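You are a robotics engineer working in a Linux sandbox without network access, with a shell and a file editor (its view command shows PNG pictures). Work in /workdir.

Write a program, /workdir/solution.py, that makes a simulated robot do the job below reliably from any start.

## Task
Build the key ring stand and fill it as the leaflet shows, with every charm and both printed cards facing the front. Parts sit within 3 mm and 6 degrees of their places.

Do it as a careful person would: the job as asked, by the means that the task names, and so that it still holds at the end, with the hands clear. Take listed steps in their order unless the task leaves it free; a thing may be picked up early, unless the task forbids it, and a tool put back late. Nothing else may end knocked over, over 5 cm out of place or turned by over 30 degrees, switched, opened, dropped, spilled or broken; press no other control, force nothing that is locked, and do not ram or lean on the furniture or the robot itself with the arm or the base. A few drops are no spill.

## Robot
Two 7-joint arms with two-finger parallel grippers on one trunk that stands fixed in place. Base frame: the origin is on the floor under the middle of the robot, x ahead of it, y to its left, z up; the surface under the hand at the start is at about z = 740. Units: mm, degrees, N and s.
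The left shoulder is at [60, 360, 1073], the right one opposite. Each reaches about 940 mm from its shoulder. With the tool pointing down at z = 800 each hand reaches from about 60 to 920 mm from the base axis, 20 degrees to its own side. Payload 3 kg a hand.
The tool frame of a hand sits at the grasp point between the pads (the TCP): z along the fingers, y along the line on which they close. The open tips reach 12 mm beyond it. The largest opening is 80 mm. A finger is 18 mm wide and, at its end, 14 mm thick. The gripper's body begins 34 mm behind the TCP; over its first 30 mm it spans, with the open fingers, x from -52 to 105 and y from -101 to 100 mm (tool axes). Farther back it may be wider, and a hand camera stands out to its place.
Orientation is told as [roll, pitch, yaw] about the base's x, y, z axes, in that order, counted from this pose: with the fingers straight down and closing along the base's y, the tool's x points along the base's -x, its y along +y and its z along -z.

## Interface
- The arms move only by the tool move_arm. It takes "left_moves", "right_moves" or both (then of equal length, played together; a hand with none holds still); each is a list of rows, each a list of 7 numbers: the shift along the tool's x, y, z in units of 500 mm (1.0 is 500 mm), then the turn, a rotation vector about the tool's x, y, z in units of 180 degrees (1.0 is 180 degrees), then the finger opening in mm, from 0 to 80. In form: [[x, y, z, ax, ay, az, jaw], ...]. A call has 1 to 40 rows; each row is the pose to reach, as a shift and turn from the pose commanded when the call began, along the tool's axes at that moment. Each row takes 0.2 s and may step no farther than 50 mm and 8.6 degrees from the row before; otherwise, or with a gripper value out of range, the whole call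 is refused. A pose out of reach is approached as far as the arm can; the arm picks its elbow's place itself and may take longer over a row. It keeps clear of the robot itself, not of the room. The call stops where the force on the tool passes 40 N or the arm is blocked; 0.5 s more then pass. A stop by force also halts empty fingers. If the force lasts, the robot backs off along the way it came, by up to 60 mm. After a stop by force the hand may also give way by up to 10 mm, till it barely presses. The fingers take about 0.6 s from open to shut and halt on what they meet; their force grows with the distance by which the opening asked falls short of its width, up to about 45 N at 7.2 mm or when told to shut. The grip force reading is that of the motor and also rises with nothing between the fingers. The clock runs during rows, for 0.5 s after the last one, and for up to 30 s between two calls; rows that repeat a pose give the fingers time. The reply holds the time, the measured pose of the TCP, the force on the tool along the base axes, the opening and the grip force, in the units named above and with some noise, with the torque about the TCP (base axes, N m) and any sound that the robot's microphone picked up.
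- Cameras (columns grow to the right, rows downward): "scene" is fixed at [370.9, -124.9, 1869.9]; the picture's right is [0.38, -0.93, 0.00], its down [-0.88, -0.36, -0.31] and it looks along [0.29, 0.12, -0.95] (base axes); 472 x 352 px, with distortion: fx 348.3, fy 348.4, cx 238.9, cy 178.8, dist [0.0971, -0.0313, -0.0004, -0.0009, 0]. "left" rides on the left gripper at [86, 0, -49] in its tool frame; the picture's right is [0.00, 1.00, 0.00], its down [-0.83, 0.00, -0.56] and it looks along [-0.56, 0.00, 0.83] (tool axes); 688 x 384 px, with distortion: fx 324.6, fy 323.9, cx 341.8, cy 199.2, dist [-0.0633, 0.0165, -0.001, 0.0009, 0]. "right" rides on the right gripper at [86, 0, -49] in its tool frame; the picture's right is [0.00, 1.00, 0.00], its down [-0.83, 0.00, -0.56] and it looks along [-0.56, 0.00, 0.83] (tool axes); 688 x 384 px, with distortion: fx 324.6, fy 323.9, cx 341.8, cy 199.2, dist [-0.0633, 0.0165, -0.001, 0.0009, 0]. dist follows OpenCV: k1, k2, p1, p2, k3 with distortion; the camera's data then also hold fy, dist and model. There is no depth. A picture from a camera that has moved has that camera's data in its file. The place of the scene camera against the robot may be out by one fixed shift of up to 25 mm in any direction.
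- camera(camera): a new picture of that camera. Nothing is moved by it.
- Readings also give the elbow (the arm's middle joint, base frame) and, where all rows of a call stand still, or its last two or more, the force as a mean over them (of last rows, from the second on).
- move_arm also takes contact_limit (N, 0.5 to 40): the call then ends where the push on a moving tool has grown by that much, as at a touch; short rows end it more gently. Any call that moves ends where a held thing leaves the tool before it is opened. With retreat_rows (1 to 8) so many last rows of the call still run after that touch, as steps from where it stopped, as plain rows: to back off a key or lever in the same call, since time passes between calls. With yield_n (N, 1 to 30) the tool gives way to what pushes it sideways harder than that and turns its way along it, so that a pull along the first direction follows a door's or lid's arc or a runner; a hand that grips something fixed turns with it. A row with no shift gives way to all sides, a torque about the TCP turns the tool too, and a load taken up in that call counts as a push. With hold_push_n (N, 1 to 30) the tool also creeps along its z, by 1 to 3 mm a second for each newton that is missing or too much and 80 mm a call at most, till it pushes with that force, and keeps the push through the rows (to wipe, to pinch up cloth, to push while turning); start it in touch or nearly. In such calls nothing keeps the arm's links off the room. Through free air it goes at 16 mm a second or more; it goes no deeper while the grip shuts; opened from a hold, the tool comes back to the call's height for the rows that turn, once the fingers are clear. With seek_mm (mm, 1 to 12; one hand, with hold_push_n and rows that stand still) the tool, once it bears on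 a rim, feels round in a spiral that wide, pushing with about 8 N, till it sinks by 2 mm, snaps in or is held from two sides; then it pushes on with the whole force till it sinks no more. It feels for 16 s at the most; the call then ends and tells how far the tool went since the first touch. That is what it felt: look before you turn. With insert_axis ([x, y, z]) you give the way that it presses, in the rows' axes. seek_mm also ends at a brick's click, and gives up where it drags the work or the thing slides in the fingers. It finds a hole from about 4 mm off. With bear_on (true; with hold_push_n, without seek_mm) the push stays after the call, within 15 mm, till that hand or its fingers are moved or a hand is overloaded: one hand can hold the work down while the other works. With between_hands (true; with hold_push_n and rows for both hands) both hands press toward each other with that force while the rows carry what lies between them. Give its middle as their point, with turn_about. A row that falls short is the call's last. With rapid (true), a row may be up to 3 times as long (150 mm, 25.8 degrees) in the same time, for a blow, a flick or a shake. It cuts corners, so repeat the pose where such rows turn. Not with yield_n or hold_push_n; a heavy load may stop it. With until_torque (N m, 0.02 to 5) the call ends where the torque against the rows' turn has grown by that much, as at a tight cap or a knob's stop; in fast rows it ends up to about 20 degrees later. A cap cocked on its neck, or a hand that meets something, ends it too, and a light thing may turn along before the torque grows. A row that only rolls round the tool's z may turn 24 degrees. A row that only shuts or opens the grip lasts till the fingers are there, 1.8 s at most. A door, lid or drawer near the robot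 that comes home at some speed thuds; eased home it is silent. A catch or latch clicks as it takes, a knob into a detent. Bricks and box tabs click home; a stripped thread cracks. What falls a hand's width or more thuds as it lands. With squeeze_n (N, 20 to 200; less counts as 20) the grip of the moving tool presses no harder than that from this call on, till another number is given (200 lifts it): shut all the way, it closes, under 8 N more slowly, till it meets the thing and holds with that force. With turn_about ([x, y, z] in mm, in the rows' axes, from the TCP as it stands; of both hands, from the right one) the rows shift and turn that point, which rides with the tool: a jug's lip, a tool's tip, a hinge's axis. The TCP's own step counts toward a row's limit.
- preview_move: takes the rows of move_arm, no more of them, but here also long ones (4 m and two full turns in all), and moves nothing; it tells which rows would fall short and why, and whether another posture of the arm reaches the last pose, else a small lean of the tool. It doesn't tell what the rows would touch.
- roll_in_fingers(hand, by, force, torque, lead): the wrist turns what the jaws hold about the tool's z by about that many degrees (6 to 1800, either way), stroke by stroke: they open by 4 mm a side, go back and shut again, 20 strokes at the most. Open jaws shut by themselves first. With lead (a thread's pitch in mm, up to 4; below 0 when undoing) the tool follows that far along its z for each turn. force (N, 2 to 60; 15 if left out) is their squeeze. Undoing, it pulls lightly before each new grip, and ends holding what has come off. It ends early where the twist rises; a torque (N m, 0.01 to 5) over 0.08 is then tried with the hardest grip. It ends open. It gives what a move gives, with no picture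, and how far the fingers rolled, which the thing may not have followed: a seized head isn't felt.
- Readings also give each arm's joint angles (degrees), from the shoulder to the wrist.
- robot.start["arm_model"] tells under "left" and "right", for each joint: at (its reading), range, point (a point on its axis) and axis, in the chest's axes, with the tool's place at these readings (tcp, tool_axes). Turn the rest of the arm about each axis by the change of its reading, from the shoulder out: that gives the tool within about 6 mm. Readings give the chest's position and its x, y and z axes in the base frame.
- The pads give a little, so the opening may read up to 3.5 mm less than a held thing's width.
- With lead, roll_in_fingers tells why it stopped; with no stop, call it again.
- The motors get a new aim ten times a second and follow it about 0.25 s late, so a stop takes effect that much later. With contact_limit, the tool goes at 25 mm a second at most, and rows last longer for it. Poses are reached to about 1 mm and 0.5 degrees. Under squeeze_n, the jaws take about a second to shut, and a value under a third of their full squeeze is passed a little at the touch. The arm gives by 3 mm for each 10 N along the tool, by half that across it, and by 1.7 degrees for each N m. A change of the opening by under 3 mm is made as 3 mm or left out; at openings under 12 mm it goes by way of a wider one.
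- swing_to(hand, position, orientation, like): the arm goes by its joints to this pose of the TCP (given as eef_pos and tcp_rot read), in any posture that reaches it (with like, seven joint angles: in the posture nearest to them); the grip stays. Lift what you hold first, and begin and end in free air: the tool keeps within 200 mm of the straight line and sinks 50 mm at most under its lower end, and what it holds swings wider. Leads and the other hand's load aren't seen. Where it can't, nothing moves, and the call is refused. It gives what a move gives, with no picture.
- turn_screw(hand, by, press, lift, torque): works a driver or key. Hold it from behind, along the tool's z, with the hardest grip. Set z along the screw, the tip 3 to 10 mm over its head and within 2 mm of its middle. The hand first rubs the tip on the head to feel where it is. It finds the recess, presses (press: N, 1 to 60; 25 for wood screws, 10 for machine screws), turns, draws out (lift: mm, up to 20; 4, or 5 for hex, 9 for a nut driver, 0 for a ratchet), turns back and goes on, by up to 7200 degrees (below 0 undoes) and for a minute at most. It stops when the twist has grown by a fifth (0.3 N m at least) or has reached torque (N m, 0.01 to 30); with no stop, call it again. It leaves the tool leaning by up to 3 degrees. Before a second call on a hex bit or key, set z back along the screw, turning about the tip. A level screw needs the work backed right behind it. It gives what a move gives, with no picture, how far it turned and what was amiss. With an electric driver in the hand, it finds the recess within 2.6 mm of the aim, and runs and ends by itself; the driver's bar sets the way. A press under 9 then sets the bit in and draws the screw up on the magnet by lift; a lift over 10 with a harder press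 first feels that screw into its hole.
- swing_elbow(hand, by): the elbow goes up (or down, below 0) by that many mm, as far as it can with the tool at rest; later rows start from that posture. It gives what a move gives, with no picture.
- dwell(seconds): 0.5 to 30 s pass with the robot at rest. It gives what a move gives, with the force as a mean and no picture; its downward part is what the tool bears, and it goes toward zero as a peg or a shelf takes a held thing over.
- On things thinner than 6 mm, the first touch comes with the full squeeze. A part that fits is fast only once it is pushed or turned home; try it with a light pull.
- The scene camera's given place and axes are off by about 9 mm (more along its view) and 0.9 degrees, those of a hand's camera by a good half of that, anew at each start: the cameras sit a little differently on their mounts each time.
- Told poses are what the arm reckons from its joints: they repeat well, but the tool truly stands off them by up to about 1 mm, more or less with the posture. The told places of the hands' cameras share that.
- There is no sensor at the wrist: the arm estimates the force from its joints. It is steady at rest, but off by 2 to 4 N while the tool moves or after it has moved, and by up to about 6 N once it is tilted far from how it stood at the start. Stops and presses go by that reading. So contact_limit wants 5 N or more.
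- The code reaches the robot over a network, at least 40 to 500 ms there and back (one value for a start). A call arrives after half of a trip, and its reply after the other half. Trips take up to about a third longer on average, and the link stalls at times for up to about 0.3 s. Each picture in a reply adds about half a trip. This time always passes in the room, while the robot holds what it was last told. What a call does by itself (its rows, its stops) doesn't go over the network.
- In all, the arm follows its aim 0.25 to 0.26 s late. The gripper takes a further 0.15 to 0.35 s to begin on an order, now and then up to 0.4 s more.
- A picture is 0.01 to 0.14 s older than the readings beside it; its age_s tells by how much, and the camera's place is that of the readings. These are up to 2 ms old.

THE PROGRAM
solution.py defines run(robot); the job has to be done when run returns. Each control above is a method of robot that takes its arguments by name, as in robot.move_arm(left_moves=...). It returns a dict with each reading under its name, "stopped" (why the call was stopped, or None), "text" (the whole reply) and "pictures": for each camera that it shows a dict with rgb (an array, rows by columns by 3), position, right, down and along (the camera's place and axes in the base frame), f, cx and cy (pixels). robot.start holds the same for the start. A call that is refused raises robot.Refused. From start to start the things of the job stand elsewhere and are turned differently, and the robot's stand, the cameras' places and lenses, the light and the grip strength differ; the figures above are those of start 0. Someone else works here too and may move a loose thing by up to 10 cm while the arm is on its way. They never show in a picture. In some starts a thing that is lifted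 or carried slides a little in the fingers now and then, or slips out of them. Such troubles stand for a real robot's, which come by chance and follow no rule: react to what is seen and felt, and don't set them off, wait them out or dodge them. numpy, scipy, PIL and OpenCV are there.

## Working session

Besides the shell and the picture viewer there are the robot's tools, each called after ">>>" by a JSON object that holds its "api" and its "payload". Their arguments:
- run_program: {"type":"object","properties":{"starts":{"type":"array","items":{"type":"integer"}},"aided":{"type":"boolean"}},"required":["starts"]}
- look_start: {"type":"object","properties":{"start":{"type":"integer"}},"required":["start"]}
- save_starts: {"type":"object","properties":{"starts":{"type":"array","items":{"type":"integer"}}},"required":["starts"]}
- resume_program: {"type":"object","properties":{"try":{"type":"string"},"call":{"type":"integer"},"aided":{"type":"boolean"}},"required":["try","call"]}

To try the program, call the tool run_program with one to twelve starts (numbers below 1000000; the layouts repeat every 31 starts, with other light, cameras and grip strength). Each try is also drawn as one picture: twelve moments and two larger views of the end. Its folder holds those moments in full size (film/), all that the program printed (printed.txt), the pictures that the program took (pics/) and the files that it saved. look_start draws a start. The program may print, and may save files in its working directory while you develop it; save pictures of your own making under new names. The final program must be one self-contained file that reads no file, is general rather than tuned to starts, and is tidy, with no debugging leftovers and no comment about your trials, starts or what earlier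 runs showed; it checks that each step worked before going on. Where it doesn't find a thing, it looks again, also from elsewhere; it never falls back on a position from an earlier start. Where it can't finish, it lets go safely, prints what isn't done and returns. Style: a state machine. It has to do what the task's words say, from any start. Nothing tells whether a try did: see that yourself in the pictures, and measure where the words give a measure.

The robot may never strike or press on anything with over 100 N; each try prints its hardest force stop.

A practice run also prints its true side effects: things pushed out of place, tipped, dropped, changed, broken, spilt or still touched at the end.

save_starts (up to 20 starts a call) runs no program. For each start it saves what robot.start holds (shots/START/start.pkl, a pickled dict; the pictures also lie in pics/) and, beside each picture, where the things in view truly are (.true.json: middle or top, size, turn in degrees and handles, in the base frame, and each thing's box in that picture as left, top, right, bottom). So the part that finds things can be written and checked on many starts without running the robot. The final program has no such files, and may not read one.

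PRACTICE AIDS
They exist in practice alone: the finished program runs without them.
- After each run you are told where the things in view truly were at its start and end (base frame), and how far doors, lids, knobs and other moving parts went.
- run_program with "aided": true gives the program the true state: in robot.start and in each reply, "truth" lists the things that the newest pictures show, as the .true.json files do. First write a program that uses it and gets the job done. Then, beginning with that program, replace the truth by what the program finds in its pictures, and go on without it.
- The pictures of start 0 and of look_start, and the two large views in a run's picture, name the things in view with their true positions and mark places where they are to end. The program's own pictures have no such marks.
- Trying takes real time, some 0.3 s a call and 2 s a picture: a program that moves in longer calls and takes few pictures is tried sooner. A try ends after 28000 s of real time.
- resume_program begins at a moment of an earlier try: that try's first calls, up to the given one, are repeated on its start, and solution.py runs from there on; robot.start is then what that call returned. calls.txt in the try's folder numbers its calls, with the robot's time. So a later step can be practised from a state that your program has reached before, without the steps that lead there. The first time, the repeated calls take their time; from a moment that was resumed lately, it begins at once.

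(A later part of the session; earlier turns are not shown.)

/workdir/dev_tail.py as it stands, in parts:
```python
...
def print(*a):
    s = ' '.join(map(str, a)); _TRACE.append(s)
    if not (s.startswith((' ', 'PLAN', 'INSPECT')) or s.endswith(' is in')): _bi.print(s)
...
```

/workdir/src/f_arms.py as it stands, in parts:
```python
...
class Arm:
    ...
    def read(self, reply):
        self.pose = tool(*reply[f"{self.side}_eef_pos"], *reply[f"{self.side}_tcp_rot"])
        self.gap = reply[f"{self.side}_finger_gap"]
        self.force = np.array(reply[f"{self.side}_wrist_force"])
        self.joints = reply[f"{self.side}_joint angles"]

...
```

```bash
cd /workdir; cat mk.py dev_tail.py hook_drop.py hook_over.py rp.py ed.py t32.py t31.py brief.py odd.py
```

```text
"""mk.py [final] | [stop N] [resume RUNDIR CALL] [hook FILE]"""
import sys,glob,pickle,base64
src=''.join(open(f).read() for f in sorted(glob.glob('/workdir/src/[a-y]_*.py')))
a=sys.argv[1:]
if 'final' not in a:
    cfg=''
    if 'stop' in a: cfg+=f"_STOP_AFTER = {a[a.index('stop')+1]}\n"
    if 'hook' in a: cfg+=open(a[a.index('hook')+1]).read()+'\n'
    if 'resume' in a:
        d,c=a[a.index('resume')+1:][:2];L=pickle.load(open(d+'/log.pkl','rb'))
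        print('snapshots at',list(L['snaps']))
        st=dict(L['log'][0][2]);st['pictures']={k:{kk:vv for kk,vv in v.items() if kk!='rgb'} for k,v in st['pictures'].items()}
        cfg+='_RESUME = %r\n'%base64.b64encode(pickle.dumps(dict(start=st,snap=L['snaps'][int(c)],call=int(c)))).decode()
    src+=open('/workdir/dev_tail.py').read().replace('#CONFIG\n',cfg)
open('/workdir/solution.py','w').write(src)


# ================= development wrapper =================
import pickle as _pickle, base64 as _b64, time as _time, traceback as _tb
np.set_printoptions(precision=2, suppress=True, linewidth=200)
import builtins as _bi
_TRACE = []
def print(*a):
    s = ' '.join(map(str, a)); _TRACE.append(s)
    if not (s.startswith((' ', 'PLAN', 'INSPECT')) or s.endswith(' is in')): _bi.print(s)
_SHAPES = {k: v for k, v in globals().items() if isinstance(v, Shape)}
class _Logged:
    def __init__(s, robot, start):
        s.robot, s.start, s.log, s.t, s.last = robot, start, [('start', None, start)], 0, 'left'
        s.Refused = robot.Refused
    def err(s, a, r, rows):
        arm = getattr(s.job, a); T = tool(*r[a + '_eef_pos'], *r[a + '_tcp_rot']); aim = arm.aim
        if rows: aim = aim @ from_vector(np.array(rows[-1][:6]) * np.repeat([500, 180], 3))
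        return np.r_[(T - aim)[:3, 3], to_vector(T @ inv(aim))[3:]].round(1)
    def __getattr__(s, name):
        def call(**k):
            r = getattr(s.robot, name)(**k); s.log.append((name, k, r)); s.t = r.get('time', s.t)
            if name != 'camera':
                side = [a for a in ('left', 'right') if a + '_moves' in k] or [k.get('hand', 'left')]
                if name == 'dwell': side = [s.last]
                s.last = side[-1]
                a = side[0]; rows = k.get(a + '_moves', [])
                snd = [l for l in r['text'].split('\n') if 'sound' in l.lower() or 'reach' in l.lower()]
                print(f"    #{len(s.log)-1+_OFFSET} {s.t:.0f}s {name[:4]} {''.join(x[0] for x in side)} n{len(rows)}", np.array(r[a + '_eef_pos']), 'e', s.err(a, r, rows), 'F', np.array(r[a + '_wrist_force']).round(1),
                      'gap', r[a + '_finger_gap'], r[a + '_grasp_force'], r['stopped'] or '', *snd)
            else:
                print(f"    #{len(s.log)-1+_OFFSET} cam {k['camera']}")
            return r
        return call
def _snapshot(job):
    def ref(c):
        if c is None: return None
        for a in job.arms:
            if c is a.grasp: return a.side
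        return job.parts.index(c)
    simple = {k: v for k, v in vars(job).items() if isinstance(v, (int, float, bool, str, np.ndarray, type(None)))}
    return dict(parts=[(p.name, [k for k, v in _SHAPES.items() if v is p.shape][0], p.local, ref(p.carrier), p.lean) for p in job.parts],
                seats={s.label: ref(s.part) if s.part in job.parts else 0 for s in job.seats if s.part}, fallen=[p.fallen for p in job.parts],
                origins=[p.origin and (p.origin.local, p.origin.host and ref(p.origin.host.part)) for p in job.parts], found=[ref(p) for p in job.just_found], simple=simple,
                arms=[{k: v for k, v in vars(a).items() if isinstance(v, (int, float, np.ndarray))} for a in job.arms])
def _restore(job, snap):
    job.parts = [Part(n, _SHAPES[s], np.eye(4)) for n, s, *_ in snap['parts']]
    for p, (n, s, local, c, lean) in zip(job.parts, snap['parts']):
        p.local, p.lean, p.carrier = local, lean, None if c is None else job.parts[c]
    vars(job).update(snap['simple'])
    job.base = job.parts[0]; job.rack = [p for p in job.parts if p.shape is RACK][0]
    job.seats = leaflet(job.base)
    if isinstance(snap['seats'], list):
        old = [s.label for s in job.seats[:8]] + [f'{c} key ring in row {r}' for c, r in zip('yellow blue red white red red white white blue blue yellow yellow'.split(), '111123322332')]
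        snap = dict(snap, seats={l: k for l, k in zip(old, snap['seats']) if k is not None})
    for s in job.seats: s.part = job.parts[snap['seats'][s.label]] if s.label in snap['seats'] else None
    for p, f, o in zip(job.parts, snap.get('fallen', []), snap.get('origins', [])):
        p.fallen = f; p.origin = o and Seat('former place', p.name, o[0], None if o[1] is None else Seat('', '', None, part=job.parts[o[1]]))
    job.just_found = [job.parts[k] for k in snap.get('found', [])]
    for a, d in zip(job.arms, snap['arms']): vars(a).update(d)
_fit, _support = fit, support
def fit(pictures, parts, doubts, *a, **k):
    before = {p: p.pose for p in doubts}
    r = _fit(pictures, parts, doubts, *a, **k)
    if _VERBOSE[0]:
        for p in doubts: print('      fit', p.name, to_vector(inv(before[p]) @ p.pose))
    return r
def support(pictures, parts, wanted, *a, **k):
    r = _support(pictures, parts, wanted, *a, **k)
    if _VERBOSE[0]: print('      support', wanted[0].name, np.round(r, 2))
    return r
_face_forward = face_forward
def face_forward(card, counts):
    print('      lettering', counts.tolist()); _face_forward(card, counts)
_VERBOSE = [False]; _OFFSET = 0; _RESUME = None; _STOP_AFTER = None; _HOOK = None
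#CONFIG
def run(robot):
    global _OFFSET
    snaps = {}
    res = _pickle.loads(_b64.b64decode(_RESUME)) if _RESUME else None
    R = _Logged(robot, res['start'] if res else robot.start)
    job = R.job = Job(R)
    if res:
        _restore(job, res['snap']); _OFFSET = res['call']
    count = [0]
    for st in State:
        def wrap(name, f):
            def g():
                if name == 'survey' and res and not snaps:
                    return State.CHOOSE
                _VERBOSE[0] = name != 'survey'
                if name == 'choose':
                    try: snaps[len(R.log) - 1 + _OFFSET] = _snapshot(job)
                    except Exception as e: print('no snapshot', e)
                    count[0] += 1
                    if _STOP_AFTER and count[0] > _STOP_AFTER: return None
                print(f"  [{name}]")
                r = f()
                if name == 'recover':
                    p = job.plan.part; print('FOUND', p.name, 'fallen' if p.fallen else 'seated', p.middle.round(), 'x', p.pose[:3, 0], 'z', p.pose[:3, 2])
                if r in (State.TAKE, State.PICK_UP, State.HAND_OVER) or name == 'regrip':
                    p = job.relay if r is State.HAND_OVER else job.plan
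                    print(f"PLAN @{len(R.log)-1+_OFFSET}", p.arm.side, p.part.name, '->', p.seat.label if p.seat else 'drag' if p.drag else 'free',
                          np.round(p.grip.pose[:3, 3]), p.grip.pose[:3, 2], p.grip.width)
                return r
            return g
        setattr(job, st.value, wrap(st.value, getattr(job, st.value)))
    if _HOOK: _HOOK(job, R)
    try:
        job.run()
    except Exception:
        print(_tb.format_exc())
    finally:
        if getattr(robot, 'replay', False) is not True:
            _pickle.dump(dict(log=R.log, snaps=snaps, offset=_OFFSET, resumed=res), open('log.pkl', 'wb'))
        print('END', R.t)
        if getattr(robot, 'replay', False) is not True: open('trace.txt', 'w').write('\n'.join(_TRACE) + '\n')
    return job
def _drop(job, R, row):
    """practice only: opens the fingers in the given row of the carry"""
    arm, seat, part = job.plan.arm, job.plan.seat, job.plan.part
    goal = raised(seat.pose @ inv(arm.grasp.local @ part.local), seat.depth + HOVER)
    path = arm.path(*plan_route(arm, job.parts, goal, arm.gap))[:row + 4]
    rows = [[*map(float, to_vector(inv(arm.aim) @ t) / np.repeat([500, 180], 3)), 0.0 if k < row else float(job.plan.opening)] for k, t in enumerate(path)]
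    arm.read(R.move_arm(**{arm.side + '_moves': rows})); arm.aim = path[-1]
    arm.move(jaw=0)
    print('DROPPED', part.name, 'row', row, 'at', path[min(row + 1, len(path) - 1)][:3, 3].round())
    raise Stopped('artificial drop')
def _HOOK(job, R):
    rng = np.random.default_rng(_SEED + int(R.start['left_eef_pos'][0] * 10))
    inner = job.set_in; dropped = []
    which = _WHICH(rng)
    def set_in():
        part = job.plan.part
        if part in dropped or not which(part, len(dropped)): return inner()
        dropped.append(part)
        _drop(job, R, int(rng.integers(*_ROWS)))
    job.set_in = set_in
def _HOOK(job, R):
    inner = job.take; once = []
    def take():
        r = inner()
        if r is State.SET_IN:
            once[:] = [1]
            return State.EXAMINE if job.plan.part.shape in CARDS else State.REGRIP
        return r
    job.take = take
    real = settings
    def fake(plan, seats):
        if once: return []
        return real(plan, seats)
    globals()['settings'] = fake
    inner2 = job.hand_over
    def hand_over():
        once[:] = []
        return inner2()
    job.hand_over = hand_over
# offline replay of a logged run with the current sources
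from devlib import *
def load(d): return pickle.load(open(d+'/log.pkl','rb'))
exec(open('/workdir/dev_tail.py').read().split('_fit, _support = fit')[0].replace("globals().items()","list(globals().items())"))
import builtins;print=builtins.print
class Dummy:
    Refused=KeyError
    def __init__(s,start): s.start=start
def job_at(L,call):
    job=Job(Dummy(L['log'][0][2]));_restore(job,L['snaps'][call]);return job
def reply(L,call): return L['log'][call-L['offset']][2]
def picture(L,job,call):
    side=L['log'][call-L['offset']][1]['camera'];arm=job.left if side=='left' else job.right
    for c in range(call,L['offset'],-1):
        if L['log'][c-L['offset']][0]!='camera': arm.read(reply(L,c));break
    return Picture(reply(L,call)['pictures'][side],arm)
def resurvey(L):
    """survey with the current sources from the logged pictures"""
    class Rep:
        Refused=KeyError
        def __init__(s): s.start=L['log'][0][2];s.i=0
        def __getattr__(s,name):
            def f(**k):
                while True:
                    s.i+=1;n,a,r=L['log'][s.i]
                    if n==name: return r
            return f
    job=Job(Rep());job.survey();return job
def gam(im,g=.7): return (255*(im/255.)**g).astype(np.uint8)
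def both(p,parts,s,crop=None,only=None):
    a=overlay(p,parts,s=s,crop=crop,only=only);r=overlay(p,parts,s=s,crop=crop,only=[Part('',SIDE,pose(z=1e5))])
    return gam(np.hstack([r,a]) if a.shape[1]<=900 else np.vstack([r,a]))
restore=_restore;snapshot=_snapshot
def sub(f,a,b,n=1):
    f='/workdir/src/'+f if not f.startswith('/') else f
    s=open(f).read();assert s.count(a)>=1,(f,a);open(f,'w').write(s.replace(a,b) if n==0 else s.replace(a,b,n))
def between(f,a,b,new):
    f='/workdir/src/'+f;s=open(f).read();i=s.index(a);j=s.index(b,i);open(f,'w').write(s[:i]+new+s[j:])
from rp import *
L=load('runs/024_start74');job=Job(Dummy(L['log'][0][2]));restore(job,pickle.load(open(sys.argv[1],'rb')))
part=job.parts[-1];sol=obstacles(job.parts,part);R=[]
print([(p.name,p.middle.round().tolist()) for p in job.parts if np.linalg.norm(p.middle-part.middle)<90])
for g in HANDLING[part.shape].free_grips:
    T=part.pose@g.pose
    if T[2,2]<-.1:
        o,s=Plan(job.left,part,g,8).stations()
        R.append((room(sol,[T],g.width+6)[0],np.r_[room(sol,o,g.width+6),room(sol,s,2)].round(1),T[:3,3].round(),T[:3,2],T[2,0].round(1),[round(a.margin(T)) for a in job.arms]))
for r in sorted(R,key=lambda r:-r[0])[:6]: print(*r[1:])
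from t24 import *
for d in sys.argv[1:]:
    for n in range(len(pickle.load(open(d+'/scenes.pkl','rb')))):
        L,job,pics,sc,shape=scene(d,n);t=time.time()
        fit(pics,job.parts,{root:LOOSE for root in job.parts if root.carrier is None},search=False)
        part=job.add(sc['name'],shape,sc['held']);part.fallen=True
        x,y=sc['held'][:2,3];r=max(130,np.abs(shape.points).max()+60)
        q=find_fallen(pics,job.parts,part,np.array([[x-r,y-r,735],[x+r,y+r,970]]),[sc['held']])
        c=None
        if shape in CARDS: c=sum(lettering(p,job.parts,part) for p in pics);face_forward(part,c);c=c.tolist()
        job.due()
        t=time.time();plan=best_plan(job.parts,pick_ups(job.arms,job.parts,part),[])
        print(d[5:],n,sc['name'],'q %.2f'%q,part.middle.round(),'x',part.pose[:3,0],'z',part.pose[:3,2],c,plan and (plan.arm.side,plan.grip.width,plan.taking[:3,2]),'%.1fs'%(time.time()-t))
        pickle.dump((snapshot(job)),open(f'v/scene_{d[5:]}_{n}.pkl','wb'))
"""brief.py RUNDIR...: one line per errand"""
import sys,re,os
for d in sys.argv[1:]:
    print('==',d);cur=None;t=0
    def flush():
        if cur: print(cur)
    state=None
    for l in open(d+('/trace.txt' if os.path.exists(d+'/trace.txt') else '/printed.txt')):
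        l=l.rstrip();s=re.sub(r'\s+',' ',l).strip().replace('[ ','[').replace(' ]',']')
        m=re.match(r'#(\d+) (\d+)s (\w+) (\w+) n(\d+)',s)
        if s.startswith('PLAN'): flush();cur=re.sub(r'key ring in row ','r',s[5:].split(' [')[0])+f' {t}s';n=0;fits=[]
        elif m:
            t=int(m[2])
            if cur and state=='[set_in]' and m[5]=='10' and abs(float(re.search(r'e \[(.*?)\]',s)[1].split()[2]))>=0 and fits: cur+=' o'
            if cur and ('stopped' in s or 'ound' in s or 'reach' in s): cur+=' !!'+s[s.index('gap'):][:110]
        elif s.startswith('['):
            state=s;fits=[]
            if s not in('[take]','[set_in]','[check]','[choose]') and cur: cur+=' '+s
        elif s.startswith('fit'): last=s;fits.append(s)
        elif s.startswith('support') and cur and fits:
            v=[float(x) for x in re.search(r'\[(.*)\]',last)[1].split()];q=float(s.split()[-1])
            if last.startswith('fit grasp'):
                k=sum(f.startswith('fit grasp') for f in fits)
                if k%2: q0=q;cur+=f' G{q:.2f}'
                elif q>q0+.1: cur+=f' SLID{q:.2f}({v[0]:.1f},{v[2]:.1f},{v[4]:.1f})'
            elif len(fits)==1: cur+=f' {state[1]}{q:.2f}'+(f'(d{(v[0]**2+v[1]**2)**.5:.0f})' if abs(v[0])+abs(v[1])>4.5 else '')
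        elif not s.startswith('#') and not s.endswith(' is in') and not s.startswith('support'):
            if cur: cur+=' | '+s[:150]
            else: print(s[:200])
    flush()
"""odd.py RUNDIR...: only the errands with something unusual, and the final inspection's outliers"""
import sys,subprocess,re,os
for d in sys.argv[1:]:
    out=subprocess.run(['python','brief.py',d],capture_output=True,text=True).stdout.split('\n')
    n=sum(l.startswith('@') for l in out);o=sum(l.count(' o') for l in out if l.startswith('@'))
    txt=open(d+('/trace.txt' if os.path.exists(d+'/trace.txt') else '/printed.txt')).read()
    g=re.findall(r'gap 8\.\d (\d+)',txt)
    print(out[0],n,'errands; grip',g[0] if g else '?','circled',o,'|',txt.strip().split('\n')[-2][:150])
    for l in out[1:]:
        l=re.sub(r'\| INSPECT.*','',l)
        if re.search(r'!!|SLID|\[search|\[recover|\[retreat|\(d\d\d| \| | o.* o',l) or re.search(r'[ts]0\.[0-7]|G0\.[0-6]',l): print('   ',l[:330])
    for m in re.finditer(r'INSPECT (.*?) \[(.*?)\] (\S+)',txt):
        v=[abs(float(x)) for x in m[2].split()]
        if float(m[3])<.7 or max(v[:2])>1.3 or v[2]>2 or max(v[3:])>1.5: print('    I',m[1],m[2],m[3])
```

```bash
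cd /workdir; ls runs | tail -40; python - <<'E'
import glob,re,collections
import numpy as np
S=collections.defaultdict(list);G=collections.defaultdict(list)
for f in sorted(glob.glob('runs/02[0-7]*/trace.txt')):
    L=open(f).read().split('\n');state=None;buf=[]
    for l in L+['  [end]']:
        s=l.strip()
        if re.match(r'\[\w+\]$',s):
            sup=[(b.split()[1] if len(b.split())==3 else ' '.join(b.split()[1:3]),float(b.split()[-1])) for b in buf if b.startswith('support')]
            if state=='[check]' and len(sup)>=3:
                k=sup[1][0];k='ring' if k in('red','blue','white','yellow') else k
                S[k].append((sup[1][1],sup[2][1],len(sup),f[5:-10]))
            state=s;buf=[]
        else: buf.append(s)
for k,v in S.items():
    a=np.array([x[:2] for x in v]);print(k,len(v),np.percentile(a[:,0],[0,5,25,50,100]),[x for x in v if x[0]<.6])
E
```

```text
018_start13
018_start5
019_start13
019_start15
019_start26
019_start8
020_start15
020_start19
020_start26
021_start13
021_start19
022_start31
022_start32
022_start44
022_start46
022_start50
022_start57
023_start64
023_start65
023_start66
023_start68
023_start69
023_start71
023_start72
023_start73
023_start74
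023_start76
023_start79
023_start80
024_start74
025_start0
025_start1
025_start13
025_start16
025_start21
025_start28
025_start5
025_start9
026_start74
027_start74
side 32 [0.83   0.8465 0.88   0.9    0.95  ] []
post 17 [0.74  0.788 0.87  0.9   0.95 ] []
rail 33 [0.84  0.892 0.94  0.97  0.99 ] []
sign 8 [0.47  0.498 0.7   0.79  0.9  ] [(0.47, 0.81, 3, '023_start72'), (0.55, 0.75, 3, '023_start80')]
price card 10 [0.55   0.658  0.8275 0.895  0.96  ] [(0.55, 0.77, 3, '023_start65')]
ring 156 [0.22  0.345 0.43  0.52  0.96 ] [(0.39, 0.85, 3, '023_start65'), (0.36, 0.55, 6, '023_start65'), (0.5, 0.76, 3, '023_start65'), (0.44, 0.87, 3, '023_start65'), (0.53, 0.54, 3, '023_start65'), (0.44, 0.85, 3, '023_start65'), (0.56, 0.91, 3, '023_start65'), (0.27, 0.88, 3, '023_start65'), (0.35, 0.87, 3, '023_start65'), (0.43, 0.83, 3, '023_start65'), (0.53, 0.87, 3, '023_start65'), (0.4, 0.88, 3, '023_start65'), (0.35, 0.78, 3, '023_start66'), (0.24, 0.78, 3, '023_start66'), (0.43, 0.77, 3, '023_start66'), (0.4, 0.81, 3, '023_start66'), (0.45, 0.95, 3, '023_start66'), (0.41, 0.59, 6, '023_start66'), (0.47, 0.79, 3, '023_start66'), (0.46, 0.82, 3, '023_start66'), (0.4, 0.96, 3, '023_start66'), (0.43, 0.9, 3, '023_start66'), (0.4, 0.85, 3, '023_start68'), (0.24, 0.89, 3, '023_start68'), (0.29, 0.71, 3, '023_start68'), (0.42, 0.84, 3, '023_start68'), (0.59, 0.95, 3, '023_start68'), (0.54, 0.9, 3, '023_start68'), (0.43, 0.96, 3, '023_start68'), (0.39, 0.61, 3, '023_start68'), (0.52, 0.78, 3, '023_start68'), (0.39, 0.8, 3, '023_start68'), (0.44, 0.88, 3, '023_start68'), (0.45, 0.94, 3, '023_start71'), (0.44, 0.84, 3, '023_start71'), (0.47, 0.87, 3, '023_start71'), (0.46, 0.86, 3, '023_start71'), (0.45, 0.94, 3, '023_start71'), (0.48, 0.67, 3, '023_start71'), (0.52, 0.93, 3, '023_start71'), (0.41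, 0.9, 3, '023_start71'), (0.57, 0.86, 3, '023_start72'), (0.32, 0.58, 3, '023_start72'), (0.43, 0.92, 3, '023_start72'), (0.54, 0.9, 3, '023_start72'), (0.49, 0.97, 3, '023_start72'), (0.37, 0.77, 3, '023_start72'), (0.39, 0.56, 3, '023_start73'), (0.45, 0.6, 3, '023_start73'), (0.37, 0.78, 3, '023_start73'), (0.44, 0.8, 3, '023_start73'), (0.54, 0.92, 3, '023_start73'), (0.24, 0.56, 3, '023_start73'), (0.5, 0.91, 3, '023_start73'), (0.44, 0.62, 3, '023_start73'), (0.42, 0.56, 3, '023_start74'), (0.41, 0.6, 3, '023_start74'), (0.43, 0.46, 3, '023_start74'), (0.46, 0.93, 3, '023_start74'), (0.56, 0.91, 3, '023_start74'), (0.56, 0.7, 3, '023_start74'), (0.44, 0.78, 3, '023_start74'), (0.37, 0.66, 3, '023_start74'), (0.44, 0.93, 3, '023_start74'), (0.35, 0.52, 6, '023_start74'), (0.53, 0.88, 3, '023_start74'), (0.58, 0.81, 3, '023_start74'), (0.5, 0.88, 3, '023_start74'), (0.52, 0.94, 3, '023_start74'), (0.37, 0.88, 3, '023_start76'), (0.43, 0.7, 3, '023_start76'), (0.48, 0.84, 3, '023_start76'), (0.45, 0.81, 3, '023_start76'), (0.49, 0.93, 3, '023_start76'), (0.58, 1.0, 3, '023_start76'), (0.51, 0.85, 3, '023_start76'), (0.44, 0.66, 3, '023_start76'), (0.46, 0.73, 3, '023_start80'), (0.56, 0.58, 3, '023_start80'), (0.48, 0.8, 3, '023_start80'), (0.35, 0.98, 3, '023_start80'), (0.48, 0.92, 3, '023_start80'), (0.4, 0.87, 3, '023_start80'), (0.48, 0.92, 3, '023_start80'), (0.43, 0.91, 3, '023_start80'), (0.54, 0.51, 3, '024_start74'), (0.46, 0.88, 3, '024_start74'), (0.49, 0.86, 3, '024_start74'), (0.47, 0.85, 3, '024_start74'), (0.43, 0.7, 3, '024_start74'), (0.33, 0.56, 3, '024_start74'), (0.4, 0.88, 3, '026_start74'), (0.22, 0.87, 3, '026_start74'), (0.51, 0.57, 3, '027_start74'), (0.39, 0.5, 6, '027_start74'), (0.56, 0.81, 3, '027_start74')]
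```

```bash
cd /workdir; grep -h INSPECT runs/02[0-3]*/trace.txt | python -c "
import sys,re,collections,numpy as np
D=collections.defaultdict(list)
for l in sys.stdin:
    m=re.match(r'INSPECT (.*?) \[(.*?)\] (\S+)',l);D[m[1]].append([*map(float,m[2].split()),float(m[3])])
for k,v in D.items():
    v=np.array(v);print(k.ljust(26),len(v),np.abs(v[:,:6]).max(0),np.sort(v[:,6])[[0,len(v)//2]])
"; cat devlib.py | head -60; grep -n "FOUND" runs/026*/trace.txt; tail -5 runs/026*/trace.txt
```

```text
right side                 8 [0.2 0.2 0.  0.  0.1 0. ] [0.71 0.79]
left side                  8 [0.2 0.6 0.2 0.  0.1 0.1] [0.58 0.75]
post                       8 [0.4 0.3 2.7 0.3 0.7 0.1] [0.63 0.81]
rail 1                     8 [0.2 0.3 0.3 0.2 0.4 0.2] [0.74 0.88]
rail 2                     8 [0.5 0.7 0.7 0.1 0.7 0.2] [0.64 0.68]
rail 3                     8 [0.7 0.7 0.3 0.3 0.2 0.1] [0.56 0.69]
sign                       6 [0.1 0.  2.8 0.2 0.1 0. ] [0.85 0.85]
price card                 8 [0.8 1.  0.3 0.  0.1 0. ] [0.32 0.82]
yellow key ring in row 1   8 [0.9 0.7 0.8 0.2 1.3 0.1] [0.76 0.87]
blue key ring in row 1     7 [0.4 0.6 0.2 0.1 0.2 0. ] [0.81 0.89]
red key ring in row 1      7 [0.5 0.5 0.3 0.1 0.2 0. ] [0.86 0.94]
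white key ring in row 1    8 [0.8 0.7 0.3 0.1 0.2 0.1] [0.76 0.85]
red key ring in row 2      8 [0.7 0.8 0.4 0.1 0.2 0. ] [0.85 0.93]
red key ring in row 3      8 [0.3 1.  0.3 0.1 0.1 0. ] [0.94 0.97]
white key ring in row 3    8 [0.5 1.1 0.6 0.1 0.2 0. ] [0.7  0.87]
white key ring in row 2    8 [0.8 0.6 0.6 0.1 0.2 0. ] [0.81 0.84]
blue key ring in row 2     8 [0.7 0.8 0.6 0.1 0.2 0. ] [0.81 0.91]
blue key ring in row 3     8 [0.4 1.1 0.9 0.1 0.5 0.1] [0.71 0.88]
yellow key ring in row 3   8 [0.6 0.5 2.6 0.5 0.2 0. ] [0.7  0.83]
yellow key ring in row 2   7 [0.6 1.2 1.4 0.4 1.1 0.1] [0.67 0.83]
import pickle,glob,json,time,sys,re
import numpy as np,cv2
np.set_printoptions(precision=2,suppress=True,linewidth=170)
for _f in sorted(glob.glob('/workdir/src/[a-y]_*.py')): exec(compile(open(_f).read(),_f,'exec'))
class FakeArm:
    def __init__(s,side,st,gap=12):
        s.side=side;s.calibration=np.eye(4);s.gap=gap
        s.mount=inv(tool(*st[side+'_eef_pos'],*st[side+'_tcp_rot']))@told_pose(st['pictures'][side])
def loadlog(path,skip=0):
    log=pickle.load(open(path,'rb'));A={s:FakeArm(s,log[0]) for s in('left','right')}
    return [Picture(r['pictures'][s],A[s]) for r in log[skip:] for s in A if s in r.get('pictures',{})],A
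def overlay(p,parts,s=2,only=None,crop=None):
    im=cv2.resize(p.rgb.clip(0,255).astype(np.uint8),None,fx=s,fy=s,interpolation=cv2.INTER_CUBIC);occ=p.occluders(parts)
    off=np.arange(-3,3.1,.5)
    for part in only or parts:
        e=Edges(p,part,occ);st=e.strength(off);m,w=nearest_peaks(st,off,np.zeros(len(st)),1.)
        for q,ok in zip(e.pixels,(abs(m)<1)&(w>.15)):
            cv2.circle(im,tuple(np.round(((q+.5)*s-.5)*16).astype(int).tolist()),12,(0,255,0) if ok else (255,0,255),-1,cv2.LINE_AA,4)
    if crop: im=im[int(crop[1]*s):int(crop[3]*s),int(crop[0]*s):int(crop[2]*s)]
    return im
def save(n,im): cv2.imwrite(n,np.ascontiguousarray(im[:,:,::-1]) if im.ndim==3 else im)
def tile(ims,c=2):
    ims=list(ims)+[ims[0]*0]*(-len(ims)%c)
    return np.vstack([np.hstack(ims[i:i+c]) for i in range(0,len(ims),c)])
def truth(start):
    T={}
    for f in glob.glob(f'/workdir/shots/{start%31}/pics/*.true.json'):
        for t in json.load(open(f))['things']: T[(t['name'],tuple(t['centre']))]=t
    return list(T.values())
def ortho(p,frame,w,h,s=2):
    g=np.stack(np.meshgrid(np.arange(-w*s,w*s)/s,np.arange(-h*s,h*s)/s,indexing='xy'),-1);g=np.concatenate([g,0*g[...,:1]],-1)
    px,ok=p.project(apply(frame,g));return (sample(p.rgb,px,cv2.INTER_CUBIC)*ok[...,None]).clip(0,255).astype(np.uint8)
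def calibrated(st,run='011'):
    P,A=loadlog(f'runs/{run}_start{st}/log.pkl',1)
    t=[t for t in truth(st) if 'stand base' in t['name']][0]
    for side in A:
        base=Part('base',BASE,pose(t['centre'][0],t['centre'][1],DECK_Z,yaw=t['yaw']+90))
        Q=[p for p in P if p.arm.side==side]
        for k in (1,0): fit(Q,[base],{base:[4,4,.3,.05,.05,1.5]},[4,4,8,.5,.5,.5],search=k)
    return P,A,base
def gridded(im,w,h,s,step=10):
    im=im.copy()
    for k in range(-30,31):
        u=int((k*step+w)*s);v=int((k*step+h)*s)
        if 0<=u<im.shape[1]: im[:6,u]=(0,255,255);im[::4,u]=(0,255,255) if k%5==0 else im[::4,u]
        if 0<=v<im.shape[0]: im[v,:6]=(0,255,255);im[v,::4]=(0,255,255) if k%5==0 else im[v,::4]
    return im
41:FOUND white fallen [635. 126. 776.] x [ 0.6 -0.  -0.8] z [-0.8  -0.02 -0.6 ]
83:FOUND white fallen [614. 185. 767.] x [0.27 0.03 0.96] z [ 0.95 -0.15 -0.26]
110:FOUND white fallen [635. 127. 776.] x [-0.6  -0.03  0.8 ] z [-0.8  -0.02 -0.6 ]
153:FOUND white seated [737. 124. 792.] x [ 1.   -0.    0.06] z [-0.06  0.    1.  ]
263:FOUND red fallen [587. 311. 797.] x [ 1.   -0.    0.08] z [-0.08  0.35  0.93]
365:FOUND yellow fallen [587. 256. 796.] x [-1.    0.01 -0.08] z [-0.07  0.24  0.97]
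      support yellow 0.22
      fit yellow [ 0.85 -0.22  0.95  0.15  4.41  0.25]
      support yellow 0.87
yellow key ring in row 1 is in
END 633.2
```

```bash
cd /workdir; python odd.py runs/023_start* | cut -c1-260; python brief.py runs/02[23]_start* | grep -o " \(side\|post\|rail\|sign\|price card\|white\|red\|blue\|yellow\) -> .* G[0-9.]*" | awk '{k=$1; if(k=="red"||k=="white"||k=="blue"||k=="yellow")k="ring"; v=$NF; sub("G","",v); print k,v}' | sort | awk '{a[$1]=a[$1]" "$2} END{for(k in a)print k,a[k]}'
```

```text
== runs/023_start64 5 errands; grip 42 circled 1 | not done: rail 1, rail 2, rail 3, sign, price card, yellow key ring in row 1, blue key ring in row 1, red key ring in row 1, white key ring in row 1, 
    @89 left rail -> rail 1 127s t1.00 !!gap 0.0 32.0 stopped in row 4 (left hand): the held thing left the tool; the commanded pose is now the measure | set_in: stopped in row 4 (left hand): the held thing left the tool; the commanded pose is now the measured
== runs/023_start65 27 errands; grip 25 circled 0 | the stand is built and filled
    @230 left price card -> price card 353s t0.92 s0.99 G0.67 SLID0.83(3.9,0.0,5.9) | set_in: the price card does not go in s0.99 G0.34 SLID0.77(5.4,1.7,2.6) c0.97
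    @361 left red -> white r2 556s t0.95 s0.91 G0.57 c0.86
    @400 left white -> white r2 623s t0.94 s0.90 G0.55 c0.87
    I left side  0.1 -0.4 -0.   0.  -0.   0.1 0.67
    I rail 2  0.   0.1  0.3 -0.1  0.2 -0.1 0.66
    I rail 3 -0.2  0.5  0.1 -0.  -0.1 -0.1 0.69
    I sign -0.1  0.  -2.8  0.1 -0.1 -0.  0.85
    I price card  0.   0.2  0.  -0.   0.  -0.  0.32
== runs/023_start66 26 errands; grip 27 circled 0 | the stand is built and filled
    @119 right rail -> rail 1 189s t0.60 [search] s0.95
    @229 left blue -> blue r1 367s t0.85 s0.94 G0.54 c0.90
    @354 left white -> white r3 575s t0.95 s0.77 [search] s0.75 s0.28 s0.80 G0.80 c0.85
    I post -0.   0.1 -0.  -0.  -0.  -0.  0.65
    I rail 2  0.2  0.4 -0.5 -0.  -0.7 -0.  0.65
    I rail 3  0.4 -0.1 -0.1  0.1 -0.1 -0.1 0.56
== runs/023_start68 25 errands; grip 36 circled 26 | the stand is built and filled
    @142 left sign -> sign 212s t0.87 !!gap 0.0 28.2 stopped in row 5 (left hand): the held thing left the tool; the commanded pose is now the measure | set_in: stopped in row 5 (left hand): the held thing left the tool; the commanded pose is now the measured 
    @157 left price card -> price card 239s t0.94 s0.98 G0.76 c0.98 | no snapshot <<run_path>.Part object at 0x7f767cc79650> is not in list
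    @174 left yellow -> yellow r1 260s t0.87 s0.89 G0.75 c0.92 | no snapshot <<run_path>.Part object at 0x7f767cc79650> is not in list
    @191 left blue -> blue r1 284s t0.91 s0.92 G0.69 SLID0.80(1.2,-3.9,-0.1) c0.89 | no snapshot <<run_path>.Part object at 0x7f767cc79650> is not in list
    @208 left red -> red r1 307s t0.87 s0.93 G0.74 SLID0.86(1.9,-3.9,0.1) c0.90 | no snapshot <<run_path>.Part object at 0x7f767cc79650> is not in list
    @225 left white -> white r1 332s t0.92 s0.93 G0.62 c0.92 | no snapshot <<run_path>.Part object at 0x7f767cc79650> is not in list
    @242 left red -> white r2 356s t0.93 s0.93 G0.65 o o o | set_in: the white key ring in row 2 does not go in s0.93 G0.65 o o o c0.90 | no snapshot <<run_path>.Part object at 0x7f767cc79650> is not in list
    @272 right red -> red r2 404s t0.92 s0.89 G0.86 c0.90 | no snapshot <<run_path>.Part object at 0x7f767cc79650> is not in list
    @291 left red -> white r2 433s t0.93 s0.90 G0.71 c0.89 | no snapshot <<run_path>.Part object at 0x7f767cc79650> is not in list
    @310 right red -> red r3 465s t0.90 s0.91 G0.86 c0.92 | no snapshot <<run_path>.Part object at 0x7f767cc79650> is not in list
    @329 left white -> white r3 497s t0.92 s0.87 G0.64 c0.85 | no snapshot <<run_path>.Part object at 0x7f767cc79650> is not in list
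    @348 left white -> white r2 529s t0.97 s0.87 G0.71 c0.83 | no snapshot <<run_path>.Part object at 0x7f767cc79650> is not in list
    @365 left blue -> yellow r2 554s t0.85 s0.88 G0.93 c0.87 | no snapshot <<run_path>.Part object at 0x7f767cc79650> is not in list
    @382 left blue -> blue r2 578s t0.89 s0.81 G0.73 c0.85 | no snapshot <<run_path>.Part object at 0x7f767cc79650> is not in list
    @399 left blue -> yellow r2 605s t0.95 s0.87 G0.91 c0.85 | no snapshot <<run_path>.Part object at 0x7f767cc79650> is not in list
    @416 left blue -> blue r3 634s t0.87 s0.84 G0.73 c0.85 | no snapshot <<run_path>.Part object at 0x7f767cc79650> is not in list
    @433 left yellow -> yellow r3 661s t0.93 s0.87 G0.85 c0.86 | no snapshot <<run_path>.Part object at 0x7f767cc79650> is not in list
    @450 left yellow -> yellow r2 687s t0.92 s0.85 G0.97 c0.87 | no snapshot <<run_path>.Part object at 0x7f767cc79650> is not in list [inspect] i0.79 
    I left side  0.1 -0.2 -0.   0.  -0.   0.  0.58
    I rail 2  0.5 -0.7  0.5  0.   0.6 -0.1 0.64
    I rail 3 0.7 0.7 0.  0.1 0.2 0.  0.61
== runs/023_start69 6 errands; grip 26 circled 1 | not done: rail 2, rail 3, sign, price card, yellow key ring in row 1, blue key ring in row 1, red key ring in row 1, white key ring in row 1, red key 
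    @136 right rail -> rail 2 244s t1.00 !!gap 0.0 20.7 stopped in row 4 (right hand): the held thing left the tool; the commanded pose is now the measur | set_in: stopped in row 4 (right hand): the held thing left the tool; the commanded pose is now the measu
== runs/023_start71 25 errands; grip 37 circled 16 | the stand is built and filled
    @177 left yellow -> yellow r1 249s t0.89 s0.94 G0.68 SLID0.82(0.5,-0.9,-0.4) c0.93
    @194 left blue -> blue r1 270s t0.82 !!gap 0.0 27.2 stopped in row 4 (left hand): the held thing left the tool; the commanded pose is now the measure | take: stopped in row 4 (left hand): the held thing left the tool; the commanded pose is now the measured
    @206 left red -> red r1 287s t0.92 s0.97 G0.86 c0.95 | no snapshot <<run_path>.Part object at 0x7fe0e1397980> is not in list
    @223 left white -> white r1 308s t0.89 s0.97 G0.97 c0.94 | no snapshot <<run_path>.Part object at 0x7fe0e1397980> is not in list
    @240 left red -> white r2 331s t0.92 s0.93 G0.94 c0.92 | no snapshot <<run_path>.Part object at 0x7fe0e1397980> is not in list
    @257 right red -> red r2 354s t0.89 s0.85 G0.85 c0.89 | no snapshot <<run_path>.Part object at 0x7fe0e1397980> is not in list
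    @276 left red -> white r2 382s t0.94 s0.92 G0.83 c0.87 | no snapshot <<run_path>.Part object at 0x7fe0e1397980> is not in list
    @295 right red -> red r3 412s t0.88 s0.89 G0.79 c0.89 | no snapshot <<run_path>.Part object at 0x7fe0e1397980> is not in list
    @314 left white -> white r3 442s t0.95 s0.90 G0.88 c0.88 | no snapshot <<run_path>.Part object at 0x7fe0e1397980> is not in list
    @333 left white -> white r2 472s t0.94 s0.87 G0.91 c0.88 | no snapshot <<run_path>.Part object at 0x7fe0e1397980> is not in list
    @350 left blue -> yellow r2 496s t0.96 s0.95 G0.93 c0.96 | no snapshot <<run_path>.Part object at 0x7fe0e1397980> is not in list
    @367 left blue -> blue r2 520s t0.90 s0.84 G0.98 c0.88 | no snapshot <<run_path>.Part object at 0x7fe0e1397980> is not in list
    @384 left blue -> yellow r2 546s t0.96 s0.94 G0.84 c0.92 | no snapshot <<run_path>.Part object at 0x7fe0e1397980> is not in list
    @402 left blue -> blue r3 574s t0.86 s0.89 G0.87 SLID0.98(0.7,0.6,0.6) c0.91 | no snapshot <<run_path>.Part object at 0x7fe0e1397980> is not in list
    @419 left yellow -> yellow r3 600s t0.97 s0.92 G0.86 c0.92 | no snapshot <<run_path>.Part object at 0x7fe0e1397980> is not in list
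    @436 left yellow -> yellow r2 626s t0.97 s0.93 G0.87 c0.92 | no snapshot <<run_path>.Part object at 0x7fe0e1397980> is not in list [inspect] i0.89 
    I rail 3  0.4 -0.2  0.   0.   0.   0.  0.69
== runs/023_start72 28 errands; grip 30 circled 43 | not done: blue key ring in row 3, yellow key ring in row 3, yellow key ring in row 2
    @177 left yellow -> yellow r1 256s t0.87 s0.91 G0.67 c0.93
    @194 left blue -> blue r1 278s t0.90 s0.95 G0.68 c0.93
    @281 left red -> white r2 396s t0.97 s0.88 G0.69 SLID0.82(-0.1,3.1,-1.8) o o c0.86
    @376 left blue -> blue r2 544s t0.89 s0.78 G0.38 | set_in: the blue key ring in row 2 does not go in s0.86 G0.33 SLID0.44(-1.7,0.3,-0.4) | set_in: the blue key ring in row 2 does not go in s0.74 [search] s0.81 s0.30 s0.82 G0.48
    @410 left blue -> blue r2 600s t0.85 s0.87 G0.64 c0.84
    @427 left blue -> yellow r2 617s t0.98 s0.87 G0.68 o o o | set_in: the yellow key ring in row 2 does not go in s0.88 G0.80 o o o | set_in: the yellow key ring in row 2 does not go in s0.98 G0.65 o o o
    @463 left blue -> yellow r2 680s t0.93 s0.89 G0.72 o o o | set_in: the yellow key ring in row 2 does not go in s0.89 G0.75 o o o | set_in: the yellow key ring in row 2 does not go in s0.97 G0.92
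    @496 left blue -> yellow r2 726s t0.96 s0.91 G0.72 o o o | set_in: the yellow key ring in row 2 does not go in s0.89 G0.72 o o o | set_in: the yellow key ring in row 2 does not go in s0.97 G0.82
    @529 left blue -> yellow r2 774s t0.97 s0.90 G0.72 o o o | set_in: the yellow key ring in row 2 does not go in s0.90 G0.79 o o o | set_in: the yellow key ring in row 2 does not go in s0.97 G0.90 o
    @563 left blue -> yellow r2 824s t0.92 s0.92 G0.70 o o o | set_in: the yellow key ring in row 2 does not go in s0.90 G0.70 o o o | set_in: the yellow key ring in row 2 does not go in s0.97 G0.73 o
    @597 left blue -> yellow r2 874s t0.97 s0.91 G0.69 o o o | set_in: the yellow key ring in row 2 does not go in s0.89 G0.76 o o o | set_in: the yellow key ring in row 2 does not go in s0.97 G0.72 [finish] | not done: blue key ring in row 3, yellow key ring 
== runs/023_start73 25 errands; grip 42 circled 22 | the stand is built and filled
    @44 right side -> drag 82s t0.96 [drag] d0.90(d10)
    @151 left sign -> sign 268s t0.88 !!gap 0.0 32.1 stopped in row 8 (left hand): the held thing left the tool; the commanded pose is now the measure | set_in: stopped in row 8 (left hand): the held thing left the tool; the commanded pose is now the measured 
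    @166 left price card -> price card 300s t0.94 s0.97 G0.61 c0.98 | no snapshot <<run_path>.Part object at 0x7fbd1327d650> is not in list
    @183 left yellow -> yellow r1 327s t0.85 s0.92 G0.89 c0.91 | no snapshot <<run_path>.Part object at 0x7fbd1327d650> is not in list
    @200 left blue -> blue r1 355s t0.91 s0.92 G0.88 c0.89 | no snapshot <<run_path>.Part object at 0x7fbd1327d650> is not in list
    @217 left red -> red r1 382s t0.89 !!gap 0.0 31.0 stopped in row 4 (left hand): the held thing left the tool; the commanded pose is now the measure | take: stopped in row 4 (left hand): the held thing left the tool; the commanded pose is now the measured o
    @229 left white -> white r1 405s t0.91 s0.97 G0.79 c0.92 | no snapshot <<run_path>.Part object at 0x7fbd1327d650> is not in list
    @246 left red -> white r2 433s t0.92 s0.91 G0.82 c0.87 | no snapshot <<run_path>.Part object at 0x7fbd1327d650> is not in list
    @263 right red -> red r2 462s t0.90 s0.83 G0.98 c0.87 | no snapshot <<run_path>.Part object at 0x7fbd1327d650> is not in list
    @282 left red -> white r2 496s t0.92 s0.90 G0.69 c0.87 | no snapshot <<run_path>.Part object at 0x7fbd1327d650> is not in list
    @301 right red -> red r3 533s t0.88 s0.94 G0.92 c0.94 | no snapshot <<run_path>.Part object at 0x7fbd1327d650> is not in list
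    @320 left white -> white r3 568s t0.92 s0.88 G0.75 c0.89 | no snapshot <<run_path>.Part object at 0x7fbd1327d650> is not in list
    @339 left white -> white r2 606s t0.97 s0.89 G0.85 o c0.89 | no snapshot <<run_path>.Part object at 0x7fbd1327d650> is not in list
    @358 left blue -> yellow r2 641s t0.87 s0.91 G0.64 c0.89 | no snapshot <<run_path>.Part object at 0x7fbd1327d650> is not in list
    @375 left blue -> blue r2 670s t0.88 s0.85 G0.96 c0.84 | no snapshot <<run_path>.Part object at 0x7fbd1327d650> is not in list
    @392 left blue -> yellow r2 703s t0.94 s0.88 G0.69 c0.88 | no snapshot <<run_path>.Part object at 0x7fbd1327d650> is not in list
    @409 left blue -> blue r3 736s t0.86 s0.89 G0.93 c0.86 | no snapshot <<run_path>.Part object at 0x7fbd1327d650> is not in list
    @426 left yellow -> yellow r3 767s t0.96 s0.92 G0.81 c0.87 | no snapshot <<run_path>.Part object at 0x7fbd1327d650> is not in list
    @443 left yellow -> yellow r2 799s t0.89 !!gap 0.0 30.4 stopped in row 6 (left hand): the held thing left the tool; the commanded pose is now the measure | set_in: stopped in row 6 (left hand): the held thing left the tool; the commanded pose is now the me
    I left side -0.2 -0.1 -0.2  0.  -0.   0.1 0.67
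    I post  0.1  0.1 -2.7 -0.3  0.5 -0.  0.81
== runs/023_start74 26 errands; grip 33 circled 0 | the stand is built and filled
    @170 left price card -> price card 255s t0.95 s0.99 G0.69 c0.98
    @386 left blue -> yellow r2 584s t0.98 s0.97 G0.66 c0.90
    @423 left blue -> yellow r2 640s t0.98 s0.96 G0.60 c0.92
    I post  0.1 -0.1 -2.3 -0.   0.7  0.1 0.85
    I rail 2  0.5 -0.3  0.3 -0.1  0.3 -0.  0.68
    I rail 3  0.5  0.1  0.   0.2  0.  -0.1 0.56
    I sign -0.   0.  -2.1  0.2 -0.  -0.  0.85
== runs/023_start76 25 errands; grip 29 circled 1 | the stand is built and filled
    I post -0.   0.1 -0.2  0.  -0.1 -0.  0.63
    I rail 2  0.4  0.5  0.7 -0.1  0.5 -0.2 0.65
    I rail 3 -0.2 -0.3  0.1  0.2 -0.1 -0.1 0.67
    I sign -0.  -0.  -2.2 -0.  -0.   0.  0.85
    I yellow key ring in row 2  0.1 -0.   0.1  0.   0.   0.  0.67
== runs/023_start79 7 errands; grip 29 circled 1 | not done: rail 3, sign, price card, yellow key ring in row 1, blue key ring in row 1, red key ring in row 1, white key ring in row 1, red key ring in 
    @124 right rail -> rail 3 182s t1.00 !!gap 0.0 22.8 stopped in row 4 (right hand): the held thing left the tool; the commanded pose is now the measur | take: stopped in row 4 (right hand): the held thing left the tool; the commanded pose is now the measure
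== runs/023_start80 27 errands; grip 44 circled 2 | the stand is built and filled
    @222 left red -> red r1 365s t0.89 s0.96 G0.58 o c0.94
    I sign -0.   0.  -2.7  0.1 -0.  -0.  0.85
    I yellow key ring in row 3  0.2  0.2  2.6 -0.5 -0.  -0.  0.7
side  0.35 0.78 0.81 0.83 0.84 0.84 0.85 0.86 0.86 0.87 0.87 0.87 0.87 0.87 0.88 0.88 0.89 0.89 0.90 0.90 0.90 0.90 0.90 0.90 0.91 0.91 0.91 0.92 0.92 0.93 0.93 0.93 0.93 0.94 0.95 0.96
rail  0.78 0.79 0.83 0.84 0.86 0.87 0.87 0.87 0.88 0.89 0.90 0.90 0.91 0.91 0.92 0.92 0.92 0.93 0.93 0.94 0.94 0.94 0.95 0.95 0.95 0.95 0.96 0.96 0.96 0.96 0.97 0.97 0.97 0.97 0.97 0.97 0.97 0.98 0.98 0.98 0.98 1.00 1.00 1.00 1.00 1.00 1.00 1.00
price  0.34 0.61 0.69 0.71 0.72 0.72 0.74 0.76 0.82 0.85 0.87 0.88 0.88 0.88 0.91
ring  0.48 0.54 0.55 0.57 0.57 0.58 0.59 0.60 0.60 0.62 0.64 0.64 0.64 0.65 0.65 0.66 0.67 0.67 0.68 0.68 0.68 0.68 0.68 0.68 0.69 0.69 0.69 0.69 0.69 0.69 0.69 0.71 0.71 0.71 0.71 0.71 0.71 0.71 0.72 0.72 0.72 0.72 0.72 0.72 0.72 0.73 0.73 0.73 0.73 0.73 0.74 0.74 0.74 0.74 0.74 0.74 0.74 0.74 0.75 0.75 0.75 0.75 0.75 0.76 0.76 0.76 0.76 0.77 0.77 0.77 0.77 0.78 0.78 0.78 0.78 0.78 0.78 0.78 0.79 0.79 0.79 0.79 0.79 0.79 0.80 0.80 0.81 0.81 0.81 0.81 0.81 0.81 0.81 0.82 0.82 0.82 0.82 0.82 0.82 0.82 0.82 0.82 0.82 0.83 0.83 0.83 0.83 0.83 0.83 0.83 0.83 0.83 0.83 0.84 0.84 0.84 0.84 0.84 0.85 0.85 0.85 0.85 0.85 0.85 0.85 0.85 0.85 0.86 0.86 0.86 0.86 0.86 0.86 0.86 0.86 0.86 0.86 0.87 0.87 0.87 0.87 0.87 0.87 0.88 0.88 0.88 0.88 0.88 0.88 0.88 0.89 0.89 0.89 0.89 0.89 0.89 0.89 0.89 0.90 0.90 0.90 0.90 0.90 0.90 0.90 0.90 0.90 0.90 0.91 0.91 0.91 0.91 0.91 0.91 0.91 0.91 0.91 0.92 0.92 0.92 0.92 0.92 0.92 0.93 0.93 0.93 0.93 0.93 0.93 0.93 0.93 0.93 0.93 0.93 0.94 0.94 0.94 0.94 0.94 0.94 0.94 0.95 0.95 0.95 0.95 0.95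 0.95 0.96 0.96 0.96 0.96 0.96 0.96 0.96 0.96 0.96 0.96 0.96 0.96 0.96 0.96 0.96 0.97 0.97 0.97 0.97 0.97 0.97 0.98 0.98 0.98 0.98 0.98 0.98 0.98 0.98 0.98 0.98 0.98 0.98 0.98 0.99 0.99 1.00 1.00 1.00
post  0.77 0.77 0.81 0.81 0.81 0.84 0.84 0.85 0.86 0.86 0.86 0.86 0.88 0.89 0.91 0.92 0.93 0.94
sign  0.53 0.56 0.60 0.73 0.78 0.81 0.81 0.82 0.85 0.91 0.94 0.95 0.97
```

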